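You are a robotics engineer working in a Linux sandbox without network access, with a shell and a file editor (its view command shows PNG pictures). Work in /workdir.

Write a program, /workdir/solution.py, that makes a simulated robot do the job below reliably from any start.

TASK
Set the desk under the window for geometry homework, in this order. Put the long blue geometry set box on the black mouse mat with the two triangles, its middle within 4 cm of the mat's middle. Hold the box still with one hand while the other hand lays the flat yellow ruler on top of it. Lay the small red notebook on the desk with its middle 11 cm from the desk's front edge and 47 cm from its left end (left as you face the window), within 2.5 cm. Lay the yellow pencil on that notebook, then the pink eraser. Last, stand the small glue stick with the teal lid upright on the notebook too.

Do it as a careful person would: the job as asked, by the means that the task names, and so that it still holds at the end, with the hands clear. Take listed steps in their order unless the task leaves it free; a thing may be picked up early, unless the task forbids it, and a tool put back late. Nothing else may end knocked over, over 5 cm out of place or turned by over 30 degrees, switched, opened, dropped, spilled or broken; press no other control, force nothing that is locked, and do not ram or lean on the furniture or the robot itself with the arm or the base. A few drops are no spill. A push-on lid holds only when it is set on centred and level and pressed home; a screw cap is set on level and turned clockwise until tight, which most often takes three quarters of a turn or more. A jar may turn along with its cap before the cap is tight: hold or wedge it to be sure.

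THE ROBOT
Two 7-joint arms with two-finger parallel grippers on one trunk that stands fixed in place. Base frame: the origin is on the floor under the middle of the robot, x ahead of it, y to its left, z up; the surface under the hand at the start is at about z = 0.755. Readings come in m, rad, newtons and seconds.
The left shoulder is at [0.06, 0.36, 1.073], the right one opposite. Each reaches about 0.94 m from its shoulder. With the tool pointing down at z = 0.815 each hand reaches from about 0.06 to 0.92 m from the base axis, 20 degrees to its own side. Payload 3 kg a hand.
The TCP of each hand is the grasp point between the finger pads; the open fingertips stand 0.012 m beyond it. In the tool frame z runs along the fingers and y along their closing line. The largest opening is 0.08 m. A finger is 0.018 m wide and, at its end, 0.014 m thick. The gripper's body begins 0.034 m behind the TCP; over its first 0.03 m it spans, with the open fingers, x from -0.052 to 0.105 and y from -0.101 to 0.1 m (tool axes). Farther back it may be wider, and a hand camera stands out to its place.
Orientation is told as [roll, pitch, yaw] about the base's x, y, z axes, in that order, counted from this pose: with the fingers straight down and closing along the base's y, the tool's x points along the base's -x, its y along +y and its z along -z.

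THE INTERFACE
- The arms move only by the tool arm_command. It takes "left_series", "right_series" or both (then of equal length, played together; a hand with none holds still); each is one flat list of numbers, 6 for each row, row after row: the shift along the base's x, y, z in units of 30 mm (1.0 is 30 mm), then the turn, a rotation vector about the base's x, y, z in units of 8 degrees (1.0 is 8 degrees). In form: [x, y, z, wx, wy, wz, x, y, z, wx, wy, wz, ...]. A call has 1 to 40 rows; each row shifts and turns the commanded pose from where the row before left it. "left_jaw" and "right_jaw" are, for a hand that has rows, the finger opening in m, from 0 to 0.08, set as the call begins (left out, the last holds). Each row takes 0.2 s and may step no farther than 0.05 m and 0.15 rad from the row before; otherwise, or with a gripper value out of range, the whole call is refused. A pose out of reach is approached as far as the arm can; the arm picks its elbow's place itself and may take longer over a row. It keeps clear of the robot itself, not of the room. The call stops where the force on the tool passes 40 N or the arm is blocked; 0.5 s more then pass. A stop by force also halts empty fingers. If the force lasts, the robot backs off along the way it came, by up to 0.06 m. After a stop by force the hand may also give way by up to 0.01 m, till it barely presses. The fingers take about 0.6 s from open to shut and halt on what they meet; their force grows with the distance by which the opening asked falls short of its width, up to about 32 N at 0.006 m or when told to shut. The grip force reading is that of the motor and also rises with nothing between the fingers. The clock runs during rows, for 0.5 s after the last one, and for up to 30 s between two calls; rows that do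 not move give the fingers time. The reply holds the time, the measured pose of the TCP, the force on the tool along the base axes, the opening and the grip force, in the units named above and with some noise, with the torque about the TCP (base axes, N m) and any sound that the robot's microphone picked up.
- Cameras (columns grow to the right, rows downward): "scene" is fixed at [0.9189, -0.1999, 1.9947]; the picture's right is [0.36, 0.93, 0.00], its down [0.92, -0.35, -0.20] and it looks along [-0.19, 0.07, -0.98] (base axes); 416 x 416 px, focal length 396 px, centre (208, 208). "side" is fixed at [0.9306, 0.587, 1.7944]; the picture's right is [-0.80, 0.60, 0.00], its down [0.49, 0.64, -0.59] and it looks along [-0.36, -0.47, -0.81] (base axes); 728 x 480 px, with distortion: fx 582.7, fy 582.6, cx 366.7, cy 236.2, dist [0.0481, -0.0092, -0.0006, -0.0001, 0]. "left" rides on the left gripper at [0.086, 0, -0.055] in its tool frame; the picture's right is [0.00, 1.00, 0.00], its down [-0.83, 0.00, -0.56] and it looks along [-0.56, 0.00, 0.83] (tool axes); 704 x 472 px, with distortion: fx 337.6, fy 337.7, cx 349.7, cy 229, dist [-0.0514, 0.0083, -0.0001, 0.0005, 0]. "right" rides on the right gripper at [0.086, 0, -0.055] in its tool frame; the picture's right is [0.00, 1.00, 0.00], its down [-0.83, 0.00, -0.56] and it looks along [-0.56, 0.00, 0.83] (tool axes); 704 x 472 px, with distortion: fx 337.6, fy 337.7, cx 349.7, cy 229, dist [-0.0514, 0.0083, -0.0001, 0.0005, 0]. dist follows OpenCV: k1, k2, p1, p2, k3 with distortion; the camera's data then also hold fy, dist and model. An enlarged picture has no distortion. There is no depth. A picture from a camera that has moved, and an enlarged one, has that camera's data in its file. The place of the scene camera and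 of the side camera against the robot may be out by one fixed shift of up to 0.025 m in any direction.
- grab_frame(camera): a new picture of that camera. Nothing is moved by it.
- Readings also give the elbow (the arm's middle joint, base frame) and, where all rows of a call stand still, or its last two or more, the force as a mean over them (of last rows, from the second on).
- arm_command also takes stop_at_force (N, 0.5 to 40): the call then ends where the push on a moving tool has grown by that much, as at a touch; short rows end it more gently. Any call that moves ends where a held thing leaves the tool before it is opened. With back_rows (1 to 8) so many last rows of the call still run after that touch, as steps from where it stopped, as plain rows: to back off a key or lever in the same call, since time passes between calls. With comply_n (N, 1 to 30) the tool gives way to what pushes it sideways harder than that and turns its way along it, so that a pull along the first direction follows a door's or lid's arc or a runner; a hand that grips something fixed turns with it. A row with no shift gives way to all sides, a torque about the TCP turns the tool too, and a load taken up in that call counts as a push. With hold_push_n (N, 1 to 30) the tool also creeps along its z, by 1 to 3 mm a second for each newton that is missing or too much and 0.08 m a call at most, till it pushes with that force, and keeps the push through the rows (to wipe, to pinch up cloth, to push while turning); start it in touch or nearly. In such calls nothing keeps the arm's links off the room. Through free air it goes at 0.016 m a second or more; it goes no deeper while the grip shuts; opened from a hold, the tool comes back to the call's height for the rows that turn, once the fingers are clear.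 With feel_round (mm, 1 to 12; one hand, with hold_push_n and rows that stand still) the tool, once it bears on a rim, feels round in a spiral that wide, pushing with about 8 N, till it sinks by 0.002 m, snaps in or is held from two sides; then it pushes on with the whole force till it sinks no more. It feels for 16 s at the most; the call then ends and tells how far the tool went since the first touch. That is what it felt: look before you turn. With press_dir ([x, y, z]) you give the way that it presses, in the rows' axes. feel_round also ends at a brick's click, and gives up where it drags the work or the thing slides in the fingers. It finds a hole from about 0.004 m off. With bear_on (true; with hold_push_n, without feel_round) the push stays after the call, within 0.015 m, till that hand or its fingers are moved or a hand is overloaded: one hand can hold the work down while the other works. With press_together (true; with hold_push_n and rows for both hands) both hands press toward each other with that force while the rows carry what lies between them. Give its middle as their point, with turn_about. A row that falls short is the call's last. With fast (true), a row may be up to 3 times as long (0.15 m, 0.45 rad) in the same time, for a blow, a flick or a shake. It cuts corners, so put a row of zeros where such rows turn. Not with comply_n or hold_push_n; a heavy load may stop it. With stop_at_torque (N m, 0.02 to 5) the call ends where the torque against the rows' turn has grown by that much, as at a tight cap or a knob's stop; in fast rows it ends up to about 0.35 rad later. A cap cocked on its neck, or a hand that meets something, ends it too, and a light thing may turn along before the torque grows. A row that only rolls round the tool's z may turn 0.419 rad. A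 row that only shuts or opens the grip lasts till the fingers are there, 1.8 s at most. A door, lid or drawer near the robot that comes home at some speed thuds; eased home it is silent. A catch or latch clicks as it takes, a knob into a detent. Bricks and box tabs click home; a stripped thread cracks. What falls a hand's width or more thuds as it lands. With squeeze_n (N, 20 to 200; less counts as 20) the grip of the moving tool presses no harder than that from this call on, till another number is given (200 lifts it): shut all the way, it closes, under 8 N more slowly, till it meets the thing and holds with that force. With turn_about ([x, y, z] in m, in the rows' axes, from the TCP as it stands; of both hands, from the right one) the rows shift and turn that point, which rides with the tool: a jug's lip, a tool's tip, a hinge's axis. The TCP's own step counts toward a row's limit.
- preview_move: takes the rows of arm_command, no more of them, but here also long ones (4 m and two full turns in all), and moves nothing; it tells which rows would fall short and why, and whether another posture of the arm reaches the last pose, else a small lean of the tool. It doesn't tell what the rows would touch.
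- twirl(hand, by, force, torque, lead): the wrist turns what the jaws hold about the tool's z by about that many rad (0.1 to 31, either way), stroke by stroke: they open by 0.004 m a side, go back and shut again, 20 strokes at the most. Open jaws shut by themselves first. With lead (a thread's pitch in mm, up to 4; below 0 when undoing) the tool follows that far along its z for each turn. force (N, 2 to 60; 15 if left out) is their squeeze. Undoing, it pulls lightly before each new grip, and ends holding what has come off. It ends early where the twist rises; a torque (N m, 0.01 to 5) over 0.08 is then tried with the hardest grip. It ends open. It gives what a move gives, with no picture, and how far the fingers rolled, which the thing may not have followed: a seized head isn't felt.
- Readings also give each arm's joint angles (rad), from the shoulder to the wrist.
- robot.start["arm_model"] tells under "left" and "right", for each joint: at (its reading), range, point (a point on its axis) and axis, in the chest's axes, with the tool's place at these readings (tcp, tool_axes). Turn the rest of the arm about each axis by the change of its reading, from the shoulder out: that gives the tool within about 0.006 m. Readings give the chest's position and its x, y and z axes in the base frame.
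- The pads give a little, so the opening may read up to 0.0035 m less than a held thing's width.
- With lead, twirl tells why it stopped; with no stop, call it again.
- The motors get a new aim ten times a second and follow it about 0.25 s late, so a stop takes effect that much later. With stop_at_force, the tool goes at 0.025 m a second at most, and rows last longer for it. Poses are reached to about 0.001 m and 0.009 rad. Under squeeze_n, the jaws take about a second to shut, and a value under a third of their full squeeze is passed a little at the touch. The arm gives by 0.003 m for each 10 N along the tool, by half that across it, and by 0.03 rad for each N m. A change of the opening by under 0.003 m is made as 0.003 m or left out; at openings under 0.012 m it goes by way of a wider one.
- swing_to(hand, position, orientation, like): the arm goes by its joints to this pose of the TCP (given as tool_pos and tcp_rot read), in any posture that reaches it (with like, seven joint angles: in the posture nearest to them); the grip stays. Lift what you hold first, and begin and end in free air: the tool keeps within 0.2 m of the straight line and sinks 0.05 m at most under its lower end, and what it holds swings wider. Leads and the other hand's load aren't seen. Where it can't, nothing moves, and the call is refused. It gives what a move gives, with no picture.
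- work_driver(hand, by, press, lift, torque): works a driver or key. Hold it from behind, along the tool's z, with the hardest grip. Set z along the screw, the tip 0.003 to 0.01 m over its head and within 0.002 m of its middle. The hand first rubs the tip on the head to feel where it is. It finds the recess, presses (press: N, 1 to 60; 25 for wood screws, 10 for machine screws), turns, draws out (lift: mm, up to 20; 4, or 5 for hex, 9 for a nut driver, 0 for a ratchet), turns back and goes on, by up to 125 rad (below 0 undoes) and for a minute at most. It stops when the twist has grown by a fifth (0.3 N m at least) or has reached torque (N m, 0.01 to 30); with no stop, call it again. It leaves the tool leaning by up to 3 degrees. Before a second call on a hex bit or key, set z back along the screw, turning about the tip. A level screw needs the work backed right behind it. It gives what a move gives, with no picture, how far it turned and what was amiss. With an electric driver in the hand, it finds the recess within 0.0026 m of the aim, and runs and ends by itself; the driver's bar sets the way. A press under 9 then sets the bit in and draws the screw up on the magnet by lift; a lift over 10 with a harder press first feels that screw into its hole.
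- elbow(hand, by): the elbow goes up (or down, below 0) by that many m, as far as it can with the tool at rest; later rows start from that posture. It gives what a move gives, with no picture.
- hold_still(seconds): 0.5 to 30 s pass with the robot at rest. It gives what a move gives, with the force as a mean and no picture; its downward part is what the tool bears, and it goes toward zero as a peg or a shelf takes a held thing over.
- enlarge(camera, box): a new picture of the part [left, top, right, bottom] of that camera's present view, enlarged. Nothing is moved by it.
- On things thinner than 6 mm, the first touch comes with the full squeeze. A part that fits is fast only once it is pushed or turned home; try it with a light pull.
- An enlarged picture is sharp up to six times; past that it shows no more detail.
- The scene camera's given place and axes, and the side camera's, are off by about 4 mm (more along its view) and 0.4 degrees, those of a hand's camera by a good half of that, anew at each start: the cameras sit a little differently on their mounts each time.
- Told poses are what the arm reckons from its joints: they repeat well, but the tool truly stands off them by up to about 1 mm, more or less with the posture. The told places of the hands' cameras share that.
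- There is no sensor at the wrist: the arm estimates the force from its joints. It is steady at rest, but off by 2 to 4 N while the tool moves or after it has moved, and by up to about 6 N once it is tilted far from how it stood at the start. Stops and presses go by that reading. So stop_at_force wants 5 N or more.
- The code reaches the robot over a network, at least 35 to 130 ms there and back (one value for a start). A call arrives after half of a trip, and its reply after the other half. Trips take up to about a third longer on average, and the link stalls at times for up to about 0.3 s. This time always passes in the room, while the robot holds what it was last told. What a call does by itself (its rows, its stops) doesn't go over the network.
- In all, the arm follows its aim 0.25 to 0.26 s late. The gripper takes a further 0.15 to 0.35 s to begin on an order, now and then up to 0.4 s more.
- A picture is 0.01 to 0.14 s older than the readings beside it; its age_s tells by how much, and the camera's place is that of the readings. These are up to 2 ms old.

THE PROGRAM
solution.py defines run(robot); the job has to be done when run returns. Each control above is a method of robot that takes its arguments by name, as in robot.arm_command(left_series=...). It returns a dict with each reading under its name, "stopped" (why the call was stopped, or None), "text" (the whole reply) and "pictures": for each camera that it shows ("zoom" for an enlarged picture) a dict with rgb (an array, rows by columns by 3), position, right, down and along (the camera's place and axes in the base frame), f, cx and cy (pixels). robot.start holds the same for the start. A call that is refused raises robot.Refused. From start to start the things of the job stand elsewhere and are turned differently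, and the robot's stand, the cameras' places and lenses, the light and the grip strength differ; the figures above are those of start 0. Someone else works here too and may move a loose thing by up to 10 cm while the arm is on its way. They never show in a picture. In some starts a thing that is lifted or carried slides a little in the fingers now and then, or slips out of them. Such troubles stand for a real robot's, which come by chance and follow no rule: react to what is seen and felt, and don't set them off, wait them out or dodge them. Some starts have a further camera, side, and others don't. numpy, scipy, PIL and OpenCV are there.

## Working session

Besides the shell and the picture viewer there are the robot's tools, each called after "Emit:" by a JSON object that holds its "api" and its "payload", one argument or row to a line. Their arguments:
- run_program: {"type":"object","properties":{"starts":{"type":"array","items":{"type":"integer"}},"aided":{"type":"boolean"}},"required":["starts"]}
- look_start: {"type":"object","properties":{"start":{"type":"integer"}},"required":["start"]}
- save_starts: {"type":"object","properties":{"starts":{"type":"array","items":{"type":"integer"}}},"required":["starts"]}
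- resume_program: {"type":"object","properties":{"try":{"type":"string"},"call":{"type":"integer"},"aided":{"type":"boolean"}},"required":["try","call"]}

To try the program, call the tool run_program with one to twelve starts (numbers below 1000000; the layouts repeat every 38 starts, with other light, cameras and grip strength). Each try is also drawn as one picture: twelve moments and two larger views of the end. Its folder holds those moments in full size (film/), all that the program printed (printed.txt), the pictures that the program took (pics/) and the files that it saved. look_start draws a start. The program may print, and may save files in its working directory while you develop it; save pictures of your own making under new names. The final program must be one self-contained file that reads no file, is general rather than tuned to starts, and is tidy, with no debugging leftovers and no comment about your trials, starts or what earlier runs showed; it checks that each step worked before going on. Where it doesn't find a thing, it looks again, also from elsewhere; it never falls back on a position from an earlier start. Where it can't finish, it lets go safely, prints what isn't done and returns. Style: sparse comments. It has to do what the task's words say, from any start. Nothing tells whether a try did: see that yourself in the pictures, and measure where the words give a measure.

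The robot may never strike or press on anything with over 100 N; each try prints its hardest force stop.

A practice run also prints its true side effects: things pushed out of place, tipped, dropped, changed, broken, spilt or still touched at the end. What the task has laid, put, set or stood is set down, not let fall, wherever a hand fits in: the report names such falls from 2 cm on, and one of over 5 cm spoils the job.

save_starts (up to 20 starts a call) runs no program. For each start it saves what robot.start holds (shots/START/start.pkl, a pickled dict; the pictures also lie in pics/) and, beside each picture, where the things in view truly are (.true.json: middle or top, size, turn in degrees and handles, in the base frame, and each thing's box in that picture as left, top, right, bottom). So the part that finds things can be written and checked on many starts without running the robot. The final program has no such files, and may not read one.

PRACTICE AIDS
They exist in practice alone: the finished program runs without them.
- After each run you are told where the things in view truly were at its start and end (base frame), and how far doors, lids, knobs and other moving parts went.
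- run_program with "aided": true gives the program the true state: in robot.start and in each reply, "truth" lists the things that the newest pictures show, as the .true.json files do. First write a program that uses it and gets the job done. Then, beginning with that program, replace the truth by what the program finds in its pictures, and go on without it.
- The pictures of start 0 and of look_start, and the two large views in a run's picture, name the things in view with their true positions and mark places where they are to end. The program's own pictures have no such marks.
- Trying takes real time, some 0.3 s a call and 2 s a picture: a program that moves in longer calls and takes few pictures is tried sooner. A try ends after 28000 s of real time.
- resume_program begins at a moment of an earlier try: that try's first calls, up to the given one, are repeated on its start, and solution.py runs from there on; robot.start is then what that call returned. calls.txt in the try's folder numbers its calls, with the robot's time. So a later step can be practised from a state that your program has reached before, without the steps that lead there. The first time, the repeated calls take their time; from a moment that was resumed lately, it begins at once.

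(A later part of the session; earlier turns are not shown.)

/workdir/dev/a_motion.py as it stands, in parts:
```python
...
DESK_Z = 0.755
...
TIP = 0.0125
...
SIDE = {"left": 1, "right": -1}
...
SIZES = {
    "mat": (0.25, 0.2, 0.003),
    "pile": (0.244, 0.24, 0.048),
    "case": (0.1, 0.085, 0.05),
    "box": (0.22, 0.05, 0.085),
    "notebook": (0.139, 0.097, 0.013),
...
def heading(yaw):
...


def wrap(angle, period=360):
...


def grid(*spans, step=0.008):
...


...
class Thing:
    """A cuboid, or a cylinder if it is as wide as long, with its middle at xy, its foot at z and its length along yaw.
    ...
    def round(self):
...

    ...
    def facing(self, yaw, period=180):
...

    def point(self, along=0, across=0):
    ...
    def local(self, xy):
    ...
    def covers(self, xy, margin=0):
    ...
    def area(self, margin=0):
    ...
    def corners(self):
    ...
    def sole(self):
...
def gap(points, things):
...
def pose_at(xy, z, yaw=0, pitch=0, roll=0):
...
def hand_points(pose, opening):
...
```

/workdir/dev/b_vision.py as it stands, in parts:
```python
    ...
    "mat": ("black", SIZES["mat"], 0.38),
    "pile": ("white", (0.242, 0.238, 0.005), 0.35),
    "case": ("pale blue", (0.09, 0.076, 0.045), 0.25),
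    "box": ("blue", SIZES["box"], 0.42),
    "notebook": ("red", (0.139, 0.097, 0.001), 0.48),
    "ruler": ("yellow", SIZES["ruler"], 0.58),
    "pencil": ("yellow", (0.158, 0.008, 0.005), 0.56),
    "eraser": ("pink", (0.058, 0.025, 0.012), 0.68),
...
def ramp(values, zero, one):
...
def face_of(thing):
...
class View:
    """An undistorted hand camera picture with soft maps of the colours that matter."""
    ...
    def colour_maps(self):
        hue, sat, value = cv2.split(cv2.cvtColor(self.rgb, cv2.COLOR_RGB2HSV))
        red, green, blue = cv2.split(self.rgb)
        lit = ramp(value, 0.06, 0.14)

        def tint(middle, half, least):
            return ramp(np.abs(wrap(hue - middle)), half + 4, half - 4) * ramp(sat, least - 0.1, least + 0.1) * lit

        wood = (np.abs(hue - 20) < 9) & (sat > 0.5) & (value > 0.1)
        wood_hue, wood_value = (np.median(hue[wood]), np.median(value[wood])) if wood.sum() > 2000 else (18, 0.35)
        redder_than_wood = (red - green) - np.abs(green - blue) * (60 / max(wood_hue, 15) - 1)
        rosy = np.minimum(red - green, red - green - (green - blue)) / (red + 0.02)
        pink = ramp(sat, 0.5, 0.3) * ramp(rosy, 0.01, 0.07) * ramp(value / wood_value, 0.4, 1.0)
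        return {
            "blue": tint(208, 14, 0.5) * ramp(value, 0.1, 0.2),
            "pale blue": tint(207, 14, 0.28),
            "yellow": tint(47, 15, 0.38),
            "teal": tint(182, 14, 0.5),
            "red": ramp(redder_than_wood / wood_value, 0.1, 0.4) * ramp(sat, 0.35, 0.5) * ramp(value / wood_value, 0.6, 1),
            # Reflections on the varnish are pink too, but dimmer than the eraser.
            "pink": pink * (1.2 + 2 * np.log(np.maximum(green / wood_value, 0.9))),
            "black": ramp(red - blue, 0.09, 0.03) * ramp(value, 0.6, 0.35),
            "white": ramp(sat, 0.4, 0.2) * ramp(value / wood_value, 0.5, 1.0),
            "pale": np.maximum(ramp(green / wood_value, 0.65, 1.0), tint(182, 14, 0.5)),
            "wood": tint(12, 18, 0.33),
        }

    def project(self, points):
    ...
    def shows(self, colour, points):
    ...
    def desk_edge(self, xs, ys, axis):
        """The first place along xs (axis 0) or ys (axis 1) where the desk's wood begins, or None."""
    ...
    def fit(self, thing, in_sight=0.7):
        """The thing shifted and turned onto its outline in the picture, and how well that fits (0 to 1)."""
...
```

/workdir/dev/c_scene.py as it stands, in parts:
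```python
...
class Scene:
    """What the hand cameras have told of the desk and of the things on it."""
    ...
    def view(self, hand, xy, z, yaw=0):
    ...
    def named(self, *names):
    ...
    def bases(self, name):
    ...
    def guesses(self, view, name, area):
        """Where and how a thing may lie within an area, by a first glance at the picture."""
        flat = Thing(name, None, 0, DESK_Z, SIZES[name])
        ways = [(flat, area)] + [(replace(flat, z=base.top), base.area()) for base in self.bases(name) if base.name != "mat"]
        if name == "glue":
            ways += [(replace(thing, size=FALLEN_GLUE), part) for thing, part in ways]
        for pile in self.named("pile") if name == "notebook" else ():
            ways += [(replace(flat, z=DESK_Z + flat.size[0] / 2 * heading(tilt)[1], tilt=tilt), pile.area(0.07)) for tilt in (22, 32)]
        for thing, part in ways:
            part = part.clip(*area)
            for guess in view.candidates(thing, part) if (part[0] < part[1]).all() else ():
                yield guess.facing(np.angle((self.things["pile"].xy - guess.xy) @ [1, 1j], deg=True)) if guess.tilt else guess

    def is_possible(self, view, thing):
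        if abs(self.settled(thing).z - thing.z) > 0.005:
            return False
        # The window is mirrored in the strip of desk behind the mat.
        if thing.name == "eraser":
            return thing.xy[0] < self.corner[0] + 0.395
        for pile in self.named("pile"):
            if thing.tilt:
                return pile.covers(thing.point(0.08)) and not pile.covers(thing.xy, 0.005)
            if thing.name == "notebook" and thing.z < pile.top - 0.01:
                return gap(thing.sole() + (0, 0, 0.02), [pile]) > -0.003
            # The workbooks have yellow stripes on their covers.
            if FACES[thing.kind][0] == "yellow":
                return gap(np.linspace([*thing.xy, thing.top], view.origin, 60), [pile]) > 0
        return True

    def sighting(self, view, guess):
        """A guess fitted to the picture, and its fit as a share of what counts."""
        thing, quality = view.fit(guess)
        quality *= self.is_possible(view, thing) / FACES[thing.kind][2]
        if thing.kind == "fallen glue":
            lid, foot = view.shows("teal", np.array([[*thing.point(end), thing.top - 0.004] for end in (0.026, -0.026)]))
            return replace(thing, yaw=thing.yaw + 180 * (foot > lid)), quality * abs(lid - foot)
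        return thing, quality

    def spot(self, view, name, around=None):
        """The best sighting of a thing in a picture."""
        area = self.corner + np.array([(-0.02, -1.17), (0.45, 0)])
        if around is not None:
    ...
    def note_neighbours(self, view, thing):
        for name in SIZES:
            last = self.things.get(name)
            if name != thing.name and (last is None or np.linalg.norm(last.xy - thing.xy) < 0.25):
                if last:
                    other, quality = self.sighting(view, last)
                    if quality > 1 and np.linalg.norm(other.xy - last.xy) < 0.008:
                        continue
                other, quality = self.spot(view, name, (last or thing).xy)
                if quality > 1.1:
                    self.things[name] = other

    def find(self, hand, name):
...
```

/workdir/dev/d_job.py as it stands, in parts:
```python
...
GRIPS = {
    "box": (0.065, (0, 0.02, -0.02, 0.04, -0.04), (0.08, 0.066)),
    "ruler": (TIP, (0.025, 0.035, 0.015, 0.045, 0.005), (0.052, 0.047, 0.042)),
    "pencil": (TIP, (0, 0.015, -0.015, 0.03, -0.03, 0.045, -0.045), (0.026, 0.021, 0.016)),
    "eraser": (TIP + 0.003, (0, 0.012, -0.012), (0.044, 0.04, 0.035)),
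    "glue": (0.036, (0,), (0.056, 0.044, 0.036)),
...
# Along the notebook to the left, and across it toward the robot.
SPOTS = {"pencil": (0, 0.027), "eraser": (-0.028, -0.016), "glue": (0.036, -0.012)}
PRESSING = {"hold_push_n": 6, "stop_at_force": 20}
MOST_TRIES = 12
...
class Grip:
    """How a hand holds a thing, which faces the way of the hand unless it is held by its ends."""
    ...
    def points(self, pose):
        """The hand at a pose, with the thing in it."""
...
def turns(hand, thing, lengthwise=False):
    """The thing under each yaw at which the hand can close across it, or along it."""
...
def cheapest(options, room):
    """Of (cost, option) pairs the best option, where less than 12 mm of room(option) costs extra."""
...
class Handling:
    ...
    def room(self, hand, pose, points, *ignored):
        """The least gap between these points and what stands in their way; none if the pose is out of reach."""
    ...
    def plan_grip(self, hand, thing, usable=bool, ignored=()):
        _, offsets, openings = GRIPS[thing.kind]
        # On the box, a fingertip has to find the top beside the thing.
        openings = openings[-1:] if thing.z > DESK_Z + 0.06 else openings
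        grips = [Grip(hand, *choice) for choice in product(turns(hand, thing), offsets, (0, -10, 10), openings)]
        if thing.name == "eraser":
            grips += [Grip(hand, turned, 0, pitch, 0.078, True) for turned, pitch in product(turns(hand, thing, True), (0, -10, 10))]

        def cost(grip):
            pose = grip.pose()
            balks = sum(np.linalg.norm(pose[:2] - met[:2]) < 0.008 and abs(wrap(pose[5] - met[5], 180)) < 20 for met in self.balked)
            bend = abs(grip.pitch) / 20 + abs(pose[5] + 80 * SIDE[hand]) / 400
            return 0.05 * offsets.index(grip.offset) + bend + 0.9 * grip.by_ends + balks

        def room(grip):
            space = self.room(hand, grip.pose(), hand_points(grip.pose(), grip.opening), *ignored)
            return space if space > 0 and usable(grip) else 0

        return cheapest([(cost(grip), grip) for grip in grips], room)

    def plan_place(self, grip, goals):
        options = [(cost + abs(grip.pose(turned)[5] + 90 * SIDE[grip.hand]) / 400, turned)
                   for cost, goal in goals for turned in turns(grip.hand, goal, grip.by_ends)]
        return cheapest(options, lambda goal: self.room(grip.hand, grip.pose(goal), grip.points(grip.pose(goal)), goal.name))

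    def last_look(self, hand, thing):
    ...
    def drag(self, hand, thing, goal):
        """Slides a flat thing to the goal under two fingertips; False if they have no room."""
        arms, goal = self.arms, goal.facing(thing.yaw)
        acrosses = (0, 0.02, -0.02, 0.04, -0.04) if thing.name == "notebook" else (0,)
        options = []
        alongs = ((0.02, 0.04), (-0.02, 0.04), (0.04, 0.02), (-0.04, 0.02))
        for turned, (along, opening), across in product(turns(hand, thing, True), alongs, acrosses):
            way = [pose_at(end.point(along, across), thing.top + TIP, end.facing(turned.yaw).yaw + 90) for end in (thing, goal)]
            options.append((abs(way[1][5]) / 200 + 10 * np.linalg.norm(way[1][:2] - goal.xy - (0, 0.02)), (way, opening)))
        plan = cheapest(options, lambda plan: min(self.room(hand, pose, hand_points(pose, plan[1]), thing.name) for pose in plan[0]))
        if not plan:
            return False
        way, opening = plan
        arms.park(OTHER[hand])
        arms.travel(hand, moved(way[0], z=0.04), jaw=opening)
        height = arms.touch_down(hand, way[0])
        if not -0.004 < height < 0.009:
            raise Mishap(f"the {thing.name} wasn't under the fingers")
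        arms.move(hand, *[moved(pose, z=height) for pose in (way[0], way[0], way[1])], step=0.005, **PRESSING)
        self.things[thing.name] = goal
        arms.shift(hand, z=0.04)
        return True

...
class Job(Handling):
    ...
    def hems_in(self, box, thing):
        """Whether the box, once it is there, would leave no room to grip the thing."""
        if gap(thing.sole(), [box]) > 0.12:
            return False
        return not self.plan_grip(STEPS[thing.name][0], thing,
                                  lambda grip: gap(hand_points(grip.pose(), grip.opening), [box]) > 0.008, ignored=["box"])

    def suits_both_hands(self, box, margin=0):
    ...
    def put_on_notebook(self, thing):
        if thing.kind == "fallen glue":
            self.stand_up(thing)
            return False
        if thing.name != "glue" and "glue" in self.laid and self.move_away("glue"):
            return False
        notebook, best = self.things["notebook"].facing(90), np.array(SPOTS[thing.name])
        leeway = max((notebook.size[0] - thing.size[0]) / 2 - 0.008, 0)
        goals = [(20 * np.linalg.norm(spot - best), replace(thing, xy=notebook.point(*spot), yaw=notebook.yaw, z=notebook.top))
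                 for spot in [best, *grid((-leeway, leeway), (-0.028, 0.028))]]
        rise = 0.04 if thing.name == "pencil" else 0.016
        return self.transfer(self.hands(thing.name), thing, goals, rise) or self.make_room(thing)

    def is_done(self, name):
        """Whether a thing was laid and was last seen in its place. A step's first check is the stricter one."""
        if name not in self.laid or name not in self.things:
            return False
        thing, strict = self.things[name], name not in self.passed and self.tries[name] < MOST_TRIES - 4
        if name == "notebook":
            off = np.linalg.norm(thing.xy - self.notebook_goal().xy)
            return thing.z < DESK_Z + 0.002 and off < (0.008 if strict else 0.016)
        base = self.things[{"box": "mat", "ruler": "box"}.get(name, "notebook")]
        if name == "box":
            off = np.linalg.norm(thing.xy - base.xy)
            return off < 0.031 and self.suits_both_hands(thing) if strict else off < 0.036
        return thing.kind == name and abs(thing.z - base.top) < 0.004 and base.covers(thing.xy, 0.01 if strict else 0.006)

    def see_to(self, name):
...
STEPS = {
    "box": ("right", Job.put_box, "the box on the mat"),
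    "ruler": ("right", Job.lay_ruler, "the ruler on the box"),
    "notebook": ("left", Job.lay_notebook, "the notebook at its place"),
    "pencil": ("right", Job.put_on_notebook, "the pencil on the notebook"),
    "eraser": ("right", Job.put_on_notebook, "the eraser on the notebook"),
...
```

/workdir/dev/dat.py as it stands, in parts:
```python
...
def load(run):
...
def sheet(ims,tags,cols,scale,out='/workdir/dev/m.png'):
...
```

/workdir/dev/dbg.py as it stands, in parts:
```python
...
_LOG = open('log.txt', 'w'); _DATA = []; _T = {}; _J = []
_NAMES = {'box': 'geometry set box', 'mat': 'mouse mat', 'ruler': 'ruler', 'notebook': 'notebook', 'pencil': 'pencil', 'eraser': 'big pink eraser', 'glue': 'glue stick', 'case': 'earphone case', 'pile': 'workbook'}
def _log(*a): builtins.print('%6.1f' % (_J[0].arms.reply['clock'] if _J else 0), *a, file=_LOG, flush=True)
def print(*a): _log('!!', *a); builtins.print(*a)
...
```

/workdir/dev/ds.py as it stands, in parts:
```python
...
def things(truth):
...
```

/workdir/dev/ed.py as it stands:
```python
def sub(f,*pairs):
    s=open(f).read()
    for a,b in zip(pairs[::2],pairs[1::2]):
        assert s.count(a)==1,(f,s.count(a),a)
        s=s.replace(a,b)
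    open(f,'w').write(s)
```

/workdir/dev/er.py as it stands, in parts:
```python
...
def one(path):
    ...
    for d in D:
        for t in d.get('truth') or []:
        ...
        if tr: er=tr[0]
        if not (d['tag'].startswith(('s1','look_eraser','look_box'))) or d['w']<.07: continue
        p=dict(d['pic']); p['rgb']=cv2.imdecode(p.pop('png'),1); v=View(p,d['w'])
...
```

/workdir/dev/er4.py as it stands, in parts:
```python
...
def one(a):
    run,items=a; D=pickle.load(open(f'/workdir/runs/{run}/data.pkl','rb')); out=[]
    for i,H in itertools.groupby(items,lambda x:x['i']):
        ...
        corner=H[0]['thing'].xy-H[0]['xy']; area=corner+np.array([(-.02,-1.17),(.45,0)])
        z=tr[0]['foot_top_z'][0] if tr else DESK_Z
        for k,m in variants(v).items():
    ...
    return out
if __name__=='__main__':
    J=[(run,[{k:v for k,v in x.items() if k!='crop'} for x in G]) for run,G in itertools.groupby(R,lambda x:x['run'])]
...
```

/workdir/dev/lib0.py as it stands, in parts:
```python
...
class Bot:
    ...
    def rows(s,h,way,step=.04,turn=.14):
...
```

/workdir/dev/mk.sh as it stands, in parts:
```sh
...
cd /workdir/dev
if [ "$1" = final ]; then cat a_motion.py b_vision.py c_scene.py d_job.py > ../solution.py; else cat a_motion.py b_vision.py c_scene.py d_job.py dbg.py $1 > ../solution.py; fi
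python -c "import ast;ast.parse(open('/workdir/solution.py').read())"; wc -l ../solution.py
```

```bash
cd /workdir/dev; python mg.py 018; grep -A4 "pic 27 " ../runs/016_start8/log.txt | cut -c1-160; grep -A8 "pic 4 " ../runs/016_start14/log.txt | cut -c1-160;  grep -A8 "pic 2 " ../runs/016_start15/log.txt | cut -c1-160; python - <<'EOF'
import dat
S=[('016_start8',27),('016_start14',4),('016_start15',2),('016_start16',32)]
dat.sheet([dat.load(r)[i]['pic']['rgb'] for r,i in S],S,2,.9)
EOF
```

```text
pencil 
  true low [(1.08, '018_start1', '16'), (1.11, '018_start1', '19'), (1.12, '018_start1', '32'), (1.15, '018_start35', '16')] 
  false high [(0.82, '018_start29', '2', 's1'), (0.78, '018_start4', '2', 's1'), (0.78, '018_start33', '4', 's1'), (0.77, '018_start31', '2', 's1')]
eraser 
  true low [(1.38, '018_start29', '33'), (1.39, '018_start29', '23'), (1.4, '018_start4', '40'), (1.41, '018_start30', '31')] 
  false high [(0.81, '018_start34', '3', 's1'), (0.66, '018_start37', '3', 's1'), (0.65, '018_start3', '3', 's1'), (0.63, '018_start34', '2', 's1')]
case 
  true low [(0.67, '018_start1', '14'), (0.77, '018_start36', '18'), (0.78, '018_start29', '14'), (0.8, '018_start33', '16')] 
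  false high [(1.53, '018_start3', '3', 's1'), (1.42, '018_start35', '4', 's1'), (1.4, '018_start34', '4', 's1'), (1.36, '018_start36', '3', 's1')]
pile 
  true low [(0.93, '018_start36', '2'), (0.98, '018_start3', '2'), (1.14, '018_start4', '2'), (1.34, '018_start30', '4')] 
  false high [(0.81, '018_start29', '24', 'look_glue'), (0.78, '018_start3', '28', 'look_glue'), (0.77, '018_start37', '35', 'look_glue'), (0.76, '018_start34', '24', 'look_glue')]
ruler 
  true low [(1.09, '018_start1', '12'), (1.12, '018_start1', '30'), (1.22, '018_start35', '30'), (1.25, '018_start35', '12')] 
  false high [(0.87, '018_start37', '2', 's1'), (0.86, '018_start34', '2', 's1'), (0.85, '018_start32', '2', 's1'), (0.85, '018_start30', '4', 's1')]
notebook 
  true low [(0.96, '018_start4', '37'), (1.07, '018_start4', '38'), (1.17, '018_start31', '31'), (1.18, '018_start36', '36')] 
  false high []
mat 
  true low [(0.72, '018_start1', '8'), (0.72, '018_start3', '19'), (0.82, '018_start33', '18'), (0.84, '018_start36', '38')] 
  false high [(0.83, '018_start3', '16', 'look_pencil'), (0.68, '018_start30', '24', 'look_eraser'), (0.62, '018_start34', '16', 'look_pencil'), (0.61, '018_start4', '4', 's1')]
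box 
  true low [(0.68, '018_start4', '34'), (1.34, '018_start29', '29'), (1.43, '018_start36', '34'), (1.44, '018_start32', '29')] 
  false high [(0.67, '018_start37', '15', 'look_ruler'), (0.62, '018_start37', '18', 'look_ruler'), (0.62, '018_start33', '17', 'look_notebook'), (0.61, '018_start37', '42', 'look_notebook')]
glue 
  true low [(1.52, '018_start1', '28'), (1.55, '018_start1', '34'), (1.59, '018_start30', '42'), (1.61, '018_start32', '34')] 
  false high [(0.69, '018_start1', '14', 'look_notebook'), (0.6, '018_start31', '14', 'look_notebook')]
 232.2 pic 27 look_pencil right
 232.2      spot pencil [0.66, -0.176] 81 z0.755 err [1.0, 6.0] dz 0 q 0.65 x1.15
 232.2      spot mat [0.847, -0.097] -0 z0.755 err [27.0, -27.0] dz 0 q 0.41 x1.08
 232.2      spot ruler [0.805, -0.145] 95 z0.843 err [2.0, -45.0] dz 0 q 0.33 x0.57
 232.2      spot eraser [0.904, -0.218] 92 z0.755 err [153.0, 45.0] dz 0 q 0.40 x0.80
  23.0 pic 4 s1 right
  23.0      spot mat [0.77, -0.031] 90 z0.755 err [0.0, -11.0] dz 0 q 0.48 x1.25
  23.0      spot pile [0.902, -0.405] 54 z0.755 err [253.0, -818.0] dz -38 q 0.19 x0.54
  23.0      spot case [0.724, -0.38] 56 z0.755 err [4.0, -795.0] dz -48 q 0.36 x1.44
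  23.0      spot box [0.757, -0.325] 55 z0.755 err [-1.0, -5.0] dz 0 q 0.95 x2.25
  23.0      spot ruler [0.522, -0.006] 92 z0.755 err [1.0, -51.0] dz 0 q 0.68 x1.17
  23.0      spot pencil [0.562, -0.086] 177 z0.755 err [-7.0, -7.0] dz 0 q 0.68 x1.22
  23.0      spot eraser [0.825, -0.451] 87 z0.755 err [293.0, -157.0] dz 0 q 0.32 x0.64
  23.0 == step box 0
   8.8 pic 2 s1 left
   8.8      spot pile [0.6, 0.364] 6 z0.755 err [1.0, 1.0] dz -38 q 0.42 x1.21
   8.8      spot case [0.665, 0.366] 2 z0.803 err [-5.0, 1.0] dz 0 q 0.55 x2.19
   8.8      spot notebook [0.562, 0.368] 93 z0.803 err [2.0, 0.0] dz 0 q 0.81 x1.70
   8.8      spot ruler [0.605, 0.364] 96 z0.816 err [106.0, 573.0] dz 61 q 0.46 x0.80
   8.8      spot pencil [0.764, -0.046] 80 z0.755 err [194.0, 74.0] dz 0 q 0.61 x1.10
   8.8      spot eraser [0.873, 0.262] -10 z0.755 err [233.0, 795.0] dz 0 q 0.36 x0.72
   8.8      spot glue [0.661, 0.131] 17 z0.755 err [1.0, 1.0] dz 0 q 0.98 x1.64
  14.1    view/travel left [0.5567, 0.004, 1.0999] [0.0, 15.0, 0.0] F [2.0, -1.0, 0.2] w 0.08 0.1 
```

View /workdir/dev/m.png

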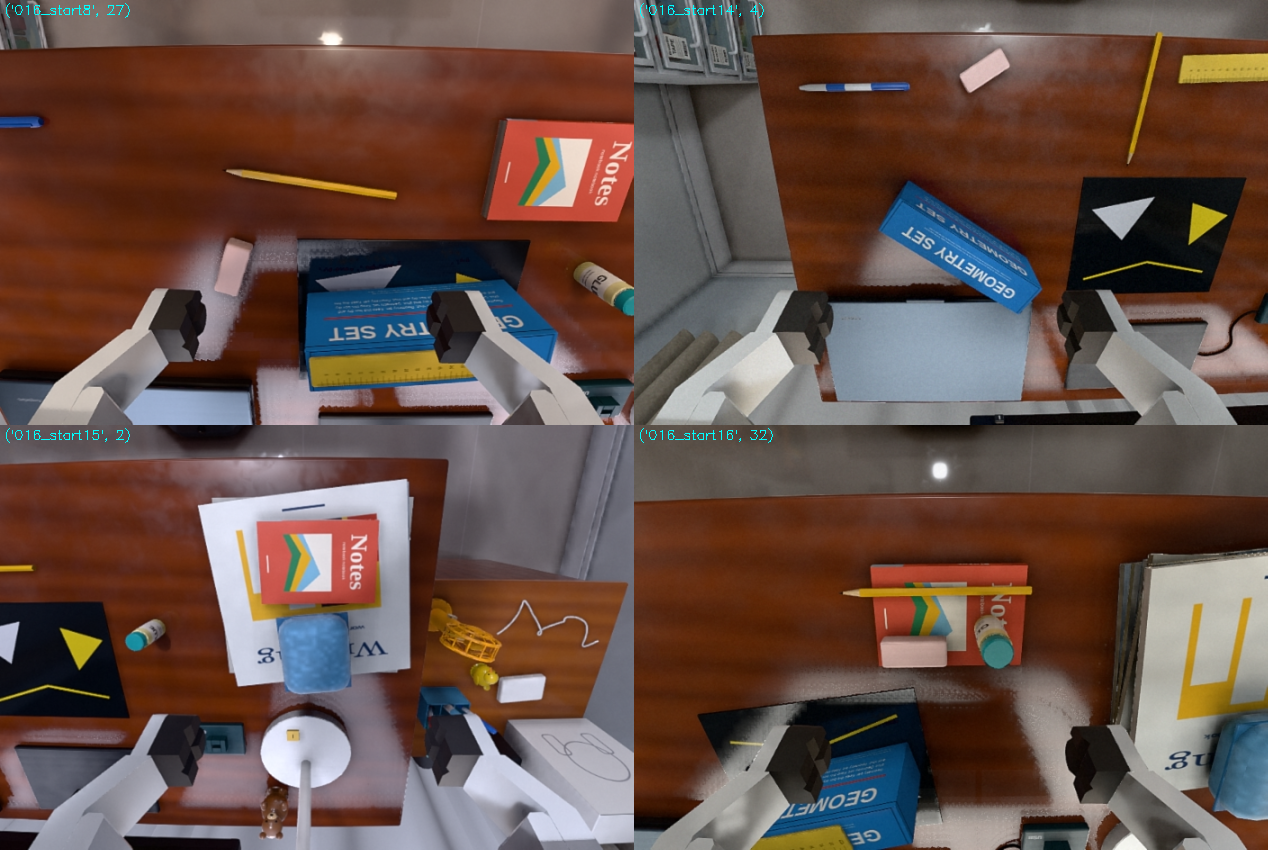

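```bash
cd /workdir/dev; grep -h "truth \(mat\|case\|pile\)" ../runs/01[1-8]*/log.txt | cut -c1-140 | head; python - <<'EOF'
import re,glob,numpy as np
B={}
for p in sorted(glob.glob('/workdir/runs/01[678]*/log.txt')):
    txt=open(p).read().split('== step')[0]
    for n in('pile','mat','case','glue'):
        x=[float(m[2]) for m in re.findall(r'spot '+n+r' .*err \[(.*?), (.*?)\] .* x(\S+)',txt) if np.hypot(float(m[0]),float(m[1]))<20]
        B.setdefault(n,[]).append((max(x,default=0),p.split('/')[-2][4:]))
for n in B: print(n,sorted(B[n])[:7])
EOF
python - <<'EOF'
import sys; sys.path.insert(0,'/workdir/dev')
exec(open('/workdir/dev/a_motion.py').read()+open('/workdir/dev/b_vision.py').read())
import dat
S=[('018_start36',2),('018_start3',2),('016_start8',3)]; I=[]
for r,i in S:
    d=dat.load(r)[i]; v=View(d['pic'],d['w']); w=[t for t in d['truth'] if t['name']=='workbook']; w=max(w,key=lambda t:t['centre'][2])
    t,q=v.fit(Thing('pile',np.array(w['centre'][:2]),w['yaw'],DESK_Z,SIZES['pile'])); print(q,t,w['size'])
    im=(v.rgb*255).astype(np.uint8).copy(); m=np.dstack([v.maps['white']*255]*3).astype(np.uint8)
    for a in(im,m): cv2.polylines(a,[cv2.convexHull(v.project(face_of(t).corners()).astype(np.int32))],True,(0,255,0),1)
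    I.append(np.vstack([im,m]))
dat.sheet(I,S,3,.7)
EOF
```

```text
pile [(0.93, 'start36'), (0.95, 'start8'), (0.98, 'start3'), (0.99, 'start27'), (1.01, 'start14'), (1.1, 'start26'), (1.14, 'start25')]
mat [(1.19, 'start33'), (1.21, 'start32'), (1.25, 'start18'), (1.27, 'start28'), (1.3, 'start21'), (1.35, 'start1'), (1.41, 'start23')]
case [(1.6, 'start1'), (1.66, 'start32'), (1.67, 'start21'), (1.75, 'start23'), (1.75, 'start35'), (1.77, 'start31'), (1.79, 'start24')]
glue [(1.51, 'start24'), (1.52, 'start33'), (1.55, 'start28'), (1.55, 'start32'), (1.56, 'start1'), (1.57, 'start21'), (1.57, 'start8')]
0.5089046739041805 Thing(name='pile', xy=array([0.65158895, 0.364305  ]), yaw=np.float64(-83.12499292933305), z=0.755, size=(0.244, 0.24, 0.048), tilt=0) [0.242, 0.238, 0.01]
0.5193987918485488 Thing(name='pile', xy=array([0.65145177, 0.36239665]), yaw=np.float64(-83.23212972590424), z=0.755, size=(0.244, 0.24, 0.048), tilt=0) [0.242, 0.238, 0.01]
0.4581892057721104 Thing(name='pile', xy=array([0.699    , 0.3598077]), yaw=np.float64(-82.87500707066695), z=0.755, size=(0.244, 0.24, 0.048), tilt=0) [0.242, 0.238, 0.01]
```

View /workdir/dev/m.png

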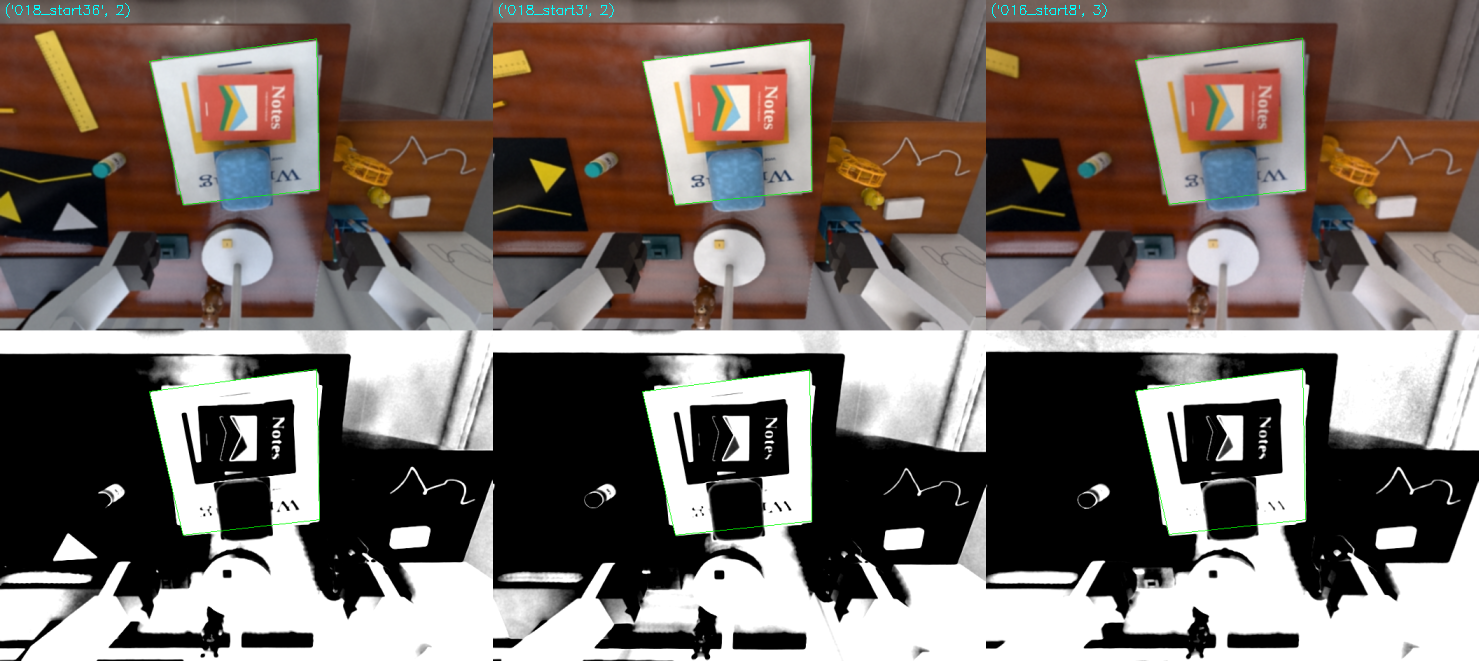

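```bash
cd /workdir/dev; python - <<'EOF'
from ed import sub
sub('b_vision.py',
'''        pink = ramp(sat, 0.5, 0.3) * ramp(rosy, 0.01, 0.07) * ramp(value / wood_value, 0.4, 1.0)
''','''        # Reflections on the varnish are pale too, but dimmer than pale things.
        bright = ramp(value / wood_value, 0.4, 1.0) * (1.2 + 2 * np.log(np.maximum(green / wood_value, 0.9)))
''',
'''            # Reflections on the varnish are pink too, but dimmer than the eraser.
            "pink": pink * (1.2 + 2 * np.log(np.maximum(green / wood_value, 0.9))),
''','''            "pink": ramp(sat, 0.5, 0.3) * ramp(rosy, 0.01, 0.07) * bright,
''',
'"white": ramp(sat, 0.4, 0.2) * ramp(value / wood_value, 0.5, 1.0),','"white": ramp(sat, 0.4, 0.2) * bright,',
'(0.139, 0.097, 0.001), 0.48)','(0.139, 0.097, 0.001), 0.38)')
sub('c_scene.py',
'''        # The window is mirrored''','''        if thing.name == "case":
            return thing.z > DESK_Z
        # The window is mirrored''',
'''            return replace(thing, yaw=thing.yaw + 180 * (foot > lid)), quality * abs(lid - foot)
''','''            return replace(thing, yaw=thing.yaw + 180 * (foot > lid)), quality * abs(lid - foot)
        # The mat has a yellow line on it, but a bent one.
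        if thing.name == "pencil":
            spine = np.linspace([*thing.point(-0.07), thing.top], [*thing.point(0.07), thing.top], 30)
            return thing, quality * ramp(view.shows("yellow", spine - (0, 0, 0.003)).mean(), 0.55, 0.85)
''',
'''            if name != thing.name and (last is None or np.linalg.norm(last.xy - thing.xy) < 0.25):
                if last:
                    other, quality = self.sighting(view, last)
                    if quality > 1 and np.linalg.norm(other.xy - last.xy) < 0.008:
                        continue
                other, quality = self.spot(view, name, (last or thing).xy)
                if quality > 1.1:
                    self.things[name] = other
''','''            # Seen from the side, the box hides too much of the mat.
            if name == thing.name or name == "mat" and thing.name != "box":
                continue
            if last:
                if np.linalg.norm(last.xy - thing.xy) > 0.25:
                    continue
                other, quality = self.sighting(view, last)
                if quality > 1 and np.linalg.norm(other.xy - last.xy) < 0.008:
                    continue
            other, quality = self.spot(view, name, (last or thing).xy)
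            if quality > 1.1:
                self.things[name] = other
''')
sub('d_job.py','''        if name not in self.laid or name not in self.things:
            return False
        thing, strict = self.things[name], name not in self.passed and self.tries[name] < MOST_TRIES - 4
''','''        thing, base = self.things.get(name), self.things.get({"box": "mat", "ruler": "box"}.get(name, "notebook"))
        if not (name in self.laid and thing and base):
            return False
        strict = name not in self.passed and self.tries[name] < MOST_TRIES - 4
''','''        base = self.things[{"box": "mat", "ruler": "box"}.get(name, "notebook")]
''','')
EOF
cat > sv.py <<'EOF'
import sys,glob,pickle,re
exec(open('a_motion.py').read()+open('b_vision.py').read()+open('c_scene.py').read())
from multiprocessing import Pool
N={'pile':'workbook','pencil':'pencil','case':'earphone case','notebook':'notebook','mat':'mouse mat'}
def one(path):
    D=pickle.load(open(path,'rb')); out=[]; T={}
    s=Scene(None); s.corner=np.array(re.search(r'corner \[(.*?)\]',open(path.replace('data.pkl','log.txt')).read()).group(1).split(),float)
    for d in D[::-1]:
        for n,m in N.items():
            c=[t for t in d.get('truth') or [] if t['name']==m]
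            if c: T[n]=max(c,key=lambda t:t['centre'][2])
    for i,d in enumerate(D):
        for n,m in N.items():
            c=[t for t in d.get('truth') or [] if t['name']==m]
            if c: T[n]=max(c,key=lambda t:t['centre'][2])
        for n in('pile','mat','notebook'): s.things[n]=Thing(n,np.array(T[n]['centre'][:2]),T[n]['yaw']+90*(n=='notebook'),T[n]['foot_top_z'][0] if n=='notebook' else DESK_Z,SIZES[n])
        names=[n for n in sys.argv[2:] if d['tag'] in('s1','look_'+n,'look_box' if n=='pencil' else 'look_glue' if n=='pile' else '', 'look_notebook' if n=='pile' else '')]
        if not names: continue
        p=dict(d['pic']); p['rgb']=cv2.imdecode(p.pop('png'),1); v=View(p,d['w'])
        for n in names:
            t,q=s.spot(v,n)
            if t: out.append((path.split('/')[-2][4:],i,d['tag'],n,round(float(q),2),round(float(np.linalg.norm(t.xy-T[n]['centre'][:2])),3)))
    return out
if __name__=='__main__':
    with Pool(2) as pool: R=sum(pool.map(one,sorted(glob.glob(f'/workdir/runs/{sys.argv[1]}*/data.pkl'))),[])
    for n in sys.argv[2:]:
        r=[x for x in R if x[3]==n]; runs=sorted({x[0] for x in r})
        print(n,'\n survey best',sorted((max([x[4] for x in r if x[0]==k and x[2]=='s1' and x[5]<.02],default=0),k) for k in runs)[:6])
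        print(' look low',sorted((x[4],x[0],x[1]) for x in r if x[2]=='look_'+n and x[5]<.02)[:6])
        print(' false high',sorted(((x[4],x[0],x[1],x[2],x[5]) for x in r if x[5]>.02),reverse=True)[:6])
        print(' err of accepted',np.percentile([x[5] for x in r if x[4]>1],[50,90,100]))
EOF
time python sv.py '01[678]' pile pencil
```

```text
pile 
 survey best [(1.73, 'start18'), (1.93, 'start23'), (1.97, 'start15'), (1.97, 'start30'), (1.98, 'start21'), (1.98, 'start33')]
 look low []
 false high [(1.03, 'start23', 25, 'look_glue', 0.277), (1.0, 'start16', 25, 'look_glue', 0.282), (0.99, 'start33', 26, 'look_glue', 0.274), (0.98, 'start3', 28, 'look_glue', 0.279), (0.94, 'start18', 28, 'look_glue', 0.272), (0.92, 'start30', 32, 'look_glue', 0.277)]
 err of accepted [0.003 0.006 0.277]
pencil 
 survey best [(1.1, 'start17'), (1.16, 'start15'), (1.2, 'start23'), (1.2, 'start28'), (1.22, 'start1'), (1.27, 'start33')]
 look low [(1.05, 'start17', 42), (1.09, 'start28', 20), (1.1, 'start17', 29), (1.1, 'start28', 33), (1.11, 'start1', 19), (1.12, 'start1', 32)]
 false high [(0.83, 'start4', 12, 'look_box', 0.073), (0.81, 'start17', 8, 'look_box', 0.247), (0.8, 'start24', 4, 's1', 0.369), (0.8, 'start17', 17, 'look_box', 0.256), (0.79, 'start8', 3, 's1', 0.27), (0.79, 'start37', 8, 'look_box', 0.192)]
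 err of accepted [0.008 0.012 0.016]
real	1m57.886s
user	3m19.288s
sys	0m3.662s
```

```bash
cd /workdir/dev; python - <<'EOF'
from ed import sub
sub('b_vision.py','(0.242, 0.238, 0.005), 0.35)','(0.242, 0.238, 0.005), 0.48)','(0.158, 0.008, 0.005), 0.56)','(0.158, 0.008, 0.005), 0.52)')
sub('d_job.py','SPOTS = {"pencil": (0, 0.027), "eraser": (-0.028, -0.016), "glue": (0.036, -0.012)}','SPOTS = {"pencil": (0, 0.03), "eraser": (-0.028, -0.02), "glue": (0.036, -0.012)}',
'grid((-leeway, leeway), (-0.028, 0.028))','grid((-leeway, leeway), (-0.026, 0.026))')
EOF
awk 'length>120{print FILENAME":"FNR": "$0}' a_motion.py b_vision.py c_scene.py d_job.py; python -m pyflakes --version; python -m pycodestyle --version; python -m pylint --version
```

```text
a_motion.py:193:             self.reply = self.robot.arm_command(**{hand + "_series": rows[first:first + 40].ravel().tolist()}, **options)
b_vision.py:73:             "red": ramp(redder_than_wood / wood_value, 0.1, 0.4) * ramp(sat, 0.35, 0.5) * ramp(value / wood_value, 0.6, 1),
b_vision.py:169:             out = (np.abs(replace(face, xy=np.zeros(2), yaw=yaw).local(spots)) - np.array(face.size[:2]) / 2).max(axis=-1)
c_scene.py:44:             front = self.view("left", place, 1.12).desk_edge(np.arange(0.15, 0.8, 0.001), np.arange(-0.15, 0.35, 0.002), 0)
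c_scene.py:48:                 front_here = left and view.desk_edge(front + np.arange(-0.04, 0.04, 0.001), np.arange(left - 0.45, left, 0.002), 0)
c_scene.py:85:         ways = [(flat, area)] + [(replace(flat, z=base.top), base.area()) for base in self.bases(name) if base.name != "mat"]
c_scene.py:89:             ways += [(replace(flat, z=DESK_Z + flat.size[0] / 2 * heading(tilt)[1], tilt=tilt), pile.area(0.07)) for tilt in (22, 32)]
c_scene.py:93:                 yield guess.facing(np.angle((self.things["pile"].xy - guess.xy) @ [1, 1j], deg=True)) if guess.tilt else guess
c_scene.py:118:             lid, foot = view.shows("teal", np.array([[*thing.point(end), thing.top - 0.004] for end in (0.026, -0.026)]))
d_job.py:37:         return pose_at(thing.point(-self.offset), thing.z + GRIPS[thing.kind][0], thing.yaw + 90 * self.by_ends, self.pitch)
d_job.py:103:             grips += [Grip(hand, turned, 0, pitch, 0.078, True) for turned, pitch in product(turns(hand, thing, True), (0, -10, 10))]
d_job.py:107:             balks = sum(np.linalg.norm(pose[:2] - met[:2]) < 0.008 and abs(wrap(pose[5] - met[5], 180)) < 20 for met in self.balked)
d_job.py:120:         return cheapest(options, lambda goal: self.room(grip.hand, grip.pose(goal), grip.points(grip.pose(goal)), goal.name))
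d_job.py:127:         if quality > 0.2 and abs(along) < 0.02 and abs(across) < 0.009 and abs(thing.local(first.xy)[1] - across) < 0.002:
d_job.py:229:             way = [pose_at(end.point(along, across), thing.top + TIP, end.facing(turned.yaw).yaw + 90) for end in (thing, goal)]
d_job.py:230:             options.append((abs(way[1][5]) / 200 + 10 * np.linalg.norm(way[1][:2] - goal.xy - (0, 0.02)), (way, opening)))
d_job.py:231:         plan = cheapest(options, lambda plan: min(self.room(hand, pose, hand_points(pose, plan[1]), thing.name) for pose in plan[0]))
d_job.py:259:     """The steps of the job. Each gives True when it has laid its thing, and False when it has only prepared for that."""
d_job.py:333:                                   lambda grip: gap(hand_points(grip.pose(), grip.opening), [box]) > 0.008, ignored=["box"])
d_job.py:452:         goals = [(20 * np.linalg.norm(spot - best), replace(thing, xy=notebook.point(*spot), yaw=notebook.yaw, z=notebook.top))
d_job.py:469:         return thing.kind == name and abs(thing.z - base.top) < 0.004 and base.covers(thing.xy, 0.01 if strict else 0.006)
python3.13: No module named pyflakes
python3.13: No module named pycodestyle
python3.13: No module named pylint
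```

```bash
cd /workdir/dev; python - <<'EOF'
from ed import sub
sub('a_motion.py',
'''            self.reply = self.robot.arm_command(**{hand + "_series": rows[first:first + 40].ravel().tolist()}, **options)
''','''            options[hand + "_series"] = rows[first:first + 40].ravel().tolist()
            self.reply = self.robot.arm_command(**options)
''')
sub('b_vision.py',
'''        redder_than_wood = (red - green) - np.abs(green - blue) * (60 / max(wood_hue, 15) - 1)
''','''        redder_than_wood = ((red - green) - np.abs(green - blue) * (60 / max(wood_hue, 15) - 1)) / wood_value
''',
'ramp(redder_than_wood / wood_value, 0.1, 0.4)','ramp(redder_than_wood, 0.1, 0.4)',
'''            out = (np.abs(replace(face, xy=np.zeros(2), yaw=yaw).local(spots)) - np.array(face.size[:2]) / 2).max(axis=-1)
''','''            local = replace(face, xy=np.zeros(2), yaw=yaw).local(spots)
            out = (np.abs(local) - np.array(face.size[:2]) / 2).max(axis=-1)
''')
sub('c_scene.py',
'''            front = self.view("left", place, 1.12).desk_edge(np.arange(0.15, 0.8, 0.001), np.arange(-0.15, 0.35, 0.002), 0)
''','''            view = self.view("left", place, 1.12)
            front = view.desk_edge(np.arange(0.15, 0.8, 0.001), np.arange(-0.15, 0.35, 0.002), 0)
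''',
'''                front_here = left and view.desk_edge(front + np.arange(-0.04, 0.04, 0.001), np.arange(left - 0.45, left, 0.002), 0)
''','''                front_here = left and view.desk_edge(
                    front + np.arange(-0.04, 0.04, 0.001), np.arange(left - 0.45, left, 0.002), 0)
''',
'''        ways = [(flat, area)] + [(replace(flat, z=base.top), base.area()) for base in self.bases(name) if base.name != "mat"]
''','''        ways = [(flat, area)]
        ways += [(replace(flat, z=base.top), base.area()) for base in self.bases(name) if base.name != "mat"]
''',
'''        for pile in self.named("pile") if name == "notebook" else ():
            ways += [(replace(flat, z=DESK_Z + flat.size[0] / 2 * heading(tilt)[1], tilt=tilt), pile.area(0.07)) for tilt in (22, 32)]
''','''        pile = self.things.get("pile")
        for tilt in (22, 32) if pile and name == "notebook" else ():
            ways.append((replace(flat, z=DESK_Z + flat.size[0] / 2 * heading(tilt)[1], tilt=tilt), pile.area(0.07)))
''',
'''guess.facing(np.angle((self.things["pile"].xy - guess.xy) @ [1, 1j], deg=True))''','''guess.facing(np.angle((pile.xy - guess.xy) @ [1, 1j], deg=True))''',
'''            lid, foot = view.shows("teal", np.array([[*thing.point(end), thing.top - 0.004] for end in (0.026, -0.026)]))
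''','''            ends = np.array([[*thing.point(end), thing.top - 0.004] for end in (0.026, -0.026)])
            lid, foot = view.shows("teal", ends)
''')
sub('d_job.py',
'''        return pose_at(thing.point(-self.offset), thing.z + GRIPS[thing.kind][0], thing.yaw + 90 * self.by_ends, self.pitch)
''','''        z = thing.z + GRIPS[thing.kind][0]
        return pose_at(thing.point(-self.offset), z, thing.yaw + 90 * self.by_ends, self.pitch)
''',
'''        grips = [Grip(hand, *choice) for choice in product(turns(hand, thing), offsets, (0, -10, 10), openings)]
''','''        pitches = (0, -10, 10)
        grips = [Grip(hand, *choice) for choice in product(turns(hand, thing), offsets, pitches, openings)]
''',
'''            grips += [Grip(hand, turned, 0, pitch, 0.078, True) for turned, pitch in product(turns(hand, thing, True), (0, -10, 10))]
''','''            lengthwise = product(turns(hand, thing, True), pitches)
            grips += [Grip(hand, turned, 0, pitch, 0.078, by_ends=True) for turned, pitch in lengthwise]
''',
'''abs(wrap(pose[5] - met[5], 180)) < 20 for met in self.balked)
''','''abs(wrap(pose[5] - met[5], 180)) < 20
                        for met in self.balked)
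''',
'''        options = [(cost + abs(grip.pose(turned)[5] + 90 * SIDE[grip.hand]) / 400, turned)
                   for cost, goal in goals for turned in turns(grip.hand, goal, grip.by_ends)]
        return cheapest(options, lambda goal: self.room(grip.hand, grip.pose(goal), grip.points(grip.pose(goal)), goal.name))
''','''        def room(goal):
            return self.room(grip.hand, grip.pose(goal), grip.points(grip.pose(goal)), goal.name)

        return cheapest([(cost + abs(grip.pose(turned)[5] + 90 * SIDE[grip.hand]) / 400, turned)
                         for cost, goal in goals for turned in turns(grip.hand, goal, grip.by_ends)], room)
''',
'''        if quality > 0.2 and abs(along) < 0.02 and abs(across) < 0.009 and abs(thing.local(first.xy)[1] - across) < 0.002:
''','''        at_rest = abs(thing.local(first.xy)[1] - across) < 0.002
        if quality > 0.2 and at_rest and abs(along) < 0.02 and abs(across) < 0.009:
''',
'''        options = []
        alongs = ((0.02, 0.04), (-0.02, 0.04), (0.04, 0.02), (-0.04, 0.02))
''','''        alongs = ((0.02, 0.04), (-0.02, 0.04), (0.04, 0.02), (-0.04, 0.02))
        options = []
''',
'''            way = [pose_at(end.point(along, across), thing.top + TIP, end.facing(turned.yaw).yaw + 90) for end in (thing, goal)]
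            options.append((abs(way[1][5]) / 200 + 10 * np.linalg.norm(way[1][:2] - goal.xy - (0, 0.02)), (way, opening)))
        plan = cheapest(options, lambda plan: min(self.room(hand, pose, hand_points(pose, plan[1]), thing.name) for pose in plan[0]))
''','''            way = [pose_at(end.point(along, across), thing.top + TIP, end.facing(turned.yaw).yaw + 90)
                   for end in (thing, goal)]
            cost = abs(way[1][5]) / 200 + 10 * np.linalg.norm(way[1][:2] - goal.xy - (0, 0.02))
            options.append((cost, (way, opening)))
        plan = cheapest(options, lambda plan: min(self.room(hand, pose, hand_points(pose, plan[1]), thing.name)
                                                  for pose in plan[0]))
''',
'''Each gives True when it has laid its thing, and False when it has only prepared for that.''','''Each gives True when it has laid its thing, and False when it has only prepared.''',
'''        if gap(thing.sole(), [box]) > 0.12:
            return False
        return not self.plan_grip(STEPS[thing.name][0], thing,
                                  lambda grip: gap(hand_points(grip.pose(), grip.opening), [box]) > 0.008, ignored=["box"])
''','''        def clears_box(grip):
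            return gap(hand_points(grip.pose(), grip.opening), [box]) > 0.008

        near = gap(thing.sole(), [box]) < 0.12
        return near and not self.plan_grip(STEPS[thing.name][0], thing, clears_box, ignored=["box"])
''',
'''        goals = [(20 * np.linalg.norm(spot - best), replace(thing, xy=notebook.point(*spot), yaw=notebook.yaw, z=notebook.top))
''','''        laid = replace(thing, yaw=notebook.yaw, z=notebook.top)
        goals = [(20 * np.linalg.norm(spot - best), replace(laid, xy=notebook.point(*spot)))
''',
'''        return thing.kind == name and abs(thing.z - base.top) < 0.004 and base.covers(thing.xy, 0.01 if strict else 0.006)
''','''        on_top = abs(thing.z - base.top) < 0.004 and base.covers(thing.xy, 0.01 if strict else 0.006)
        return on_top and thing.kind == name
''')
EOF
awk 'length>120{print FILENAME":"FNR": "$0}' a_motion.py b_vision.py c_scene.py d_job.py; ./mk.sh final; cp ../solution.py final_v1.py; cat sab_glue.py; cat sab_nb.py
```

```text
1130 ../solution.py

def run(robot):
    try:
        job = Job(robot); job.scene.survey(); _STEP[0] = 'glue'
        rng = np.random.default_rng(int(robot.start['right_tool_pos'][0] * 1e4))
        g = job.scene.find('left', 'glue'); yaw = rng.uniform(-150, 20); pitch = rng.choice([-30, 30])
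        grip = Grip('left', replace(g, yaw=-60), 0, 0, .056); job.pick(grip)
        job.arms.shift('left', z=.03); job.arms.move('left', pose_at(g.xy - (.05, .05), .815, yaw, pitch))
        job.release('left'); job.let_go()
        for k in range(5):
            try:
                g = job.scene.find('left', 'glue')
                print(g.kind, g.xy, g.yaw, _T['glue'])
                if g.kind == 'glue': break
                job.stand_up(g)
            except Mishap as m: print(m); job.let_go()
    except Exception: print(traceback.format_exc()[-900:])
    finally: pickle.dump(_DATA, open('data.pkl', 'wb'))

def run(robot):
    try:
        job = Job(robot); job.scene.survey(); _STEP[0] = 'notebook'
        f = {0.6085: .0}.get(round(robot.start['left_tool_pos'][0], 4), np.random.default_rng(int(robot.start['right_tool_pos'][0] * 1e4)).uniform(.02, .07))
        low = job.lower_notebook
        def bad(goal):
            job.lower_notebook = low
            job.arms.shift('right', z=.02); job.arms.shift('right', y=-f); job.arms.jaws('right', .02); job.arms.shift('right', y=-.025, z=.025)
            job.loaded = None; job.things['notebook'] = replace(job.things['notebook'], xy=job.arms.aim['right'][:2].copy())
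            raise Mishap('dropped %.3f' % f)
        job.lower_notebook = bad
        for k in range(7):
            try:
                g = job.scene.find('left', 'notebook')
                print(np.round(g.xy, 3), round(g.yaw), round(g.z, 3), g.tilt, [_T['notebook'][k] for k in ('centre', 'yaw', 'tilt')])
                if g.z < .76 and np.linalg.norm(g.xy - job.notebook_goal().xy) < .008: break
                job.lay_notebook(g)
            except Mishap as m:
                print(m); job.let_go()
                if 'notebook' not in job.things: break
    except Exception: print(traceback.format_exc()[-900:])
    finally: pickle.dump(_DATA, open('data.pkl', 'wb'))
```

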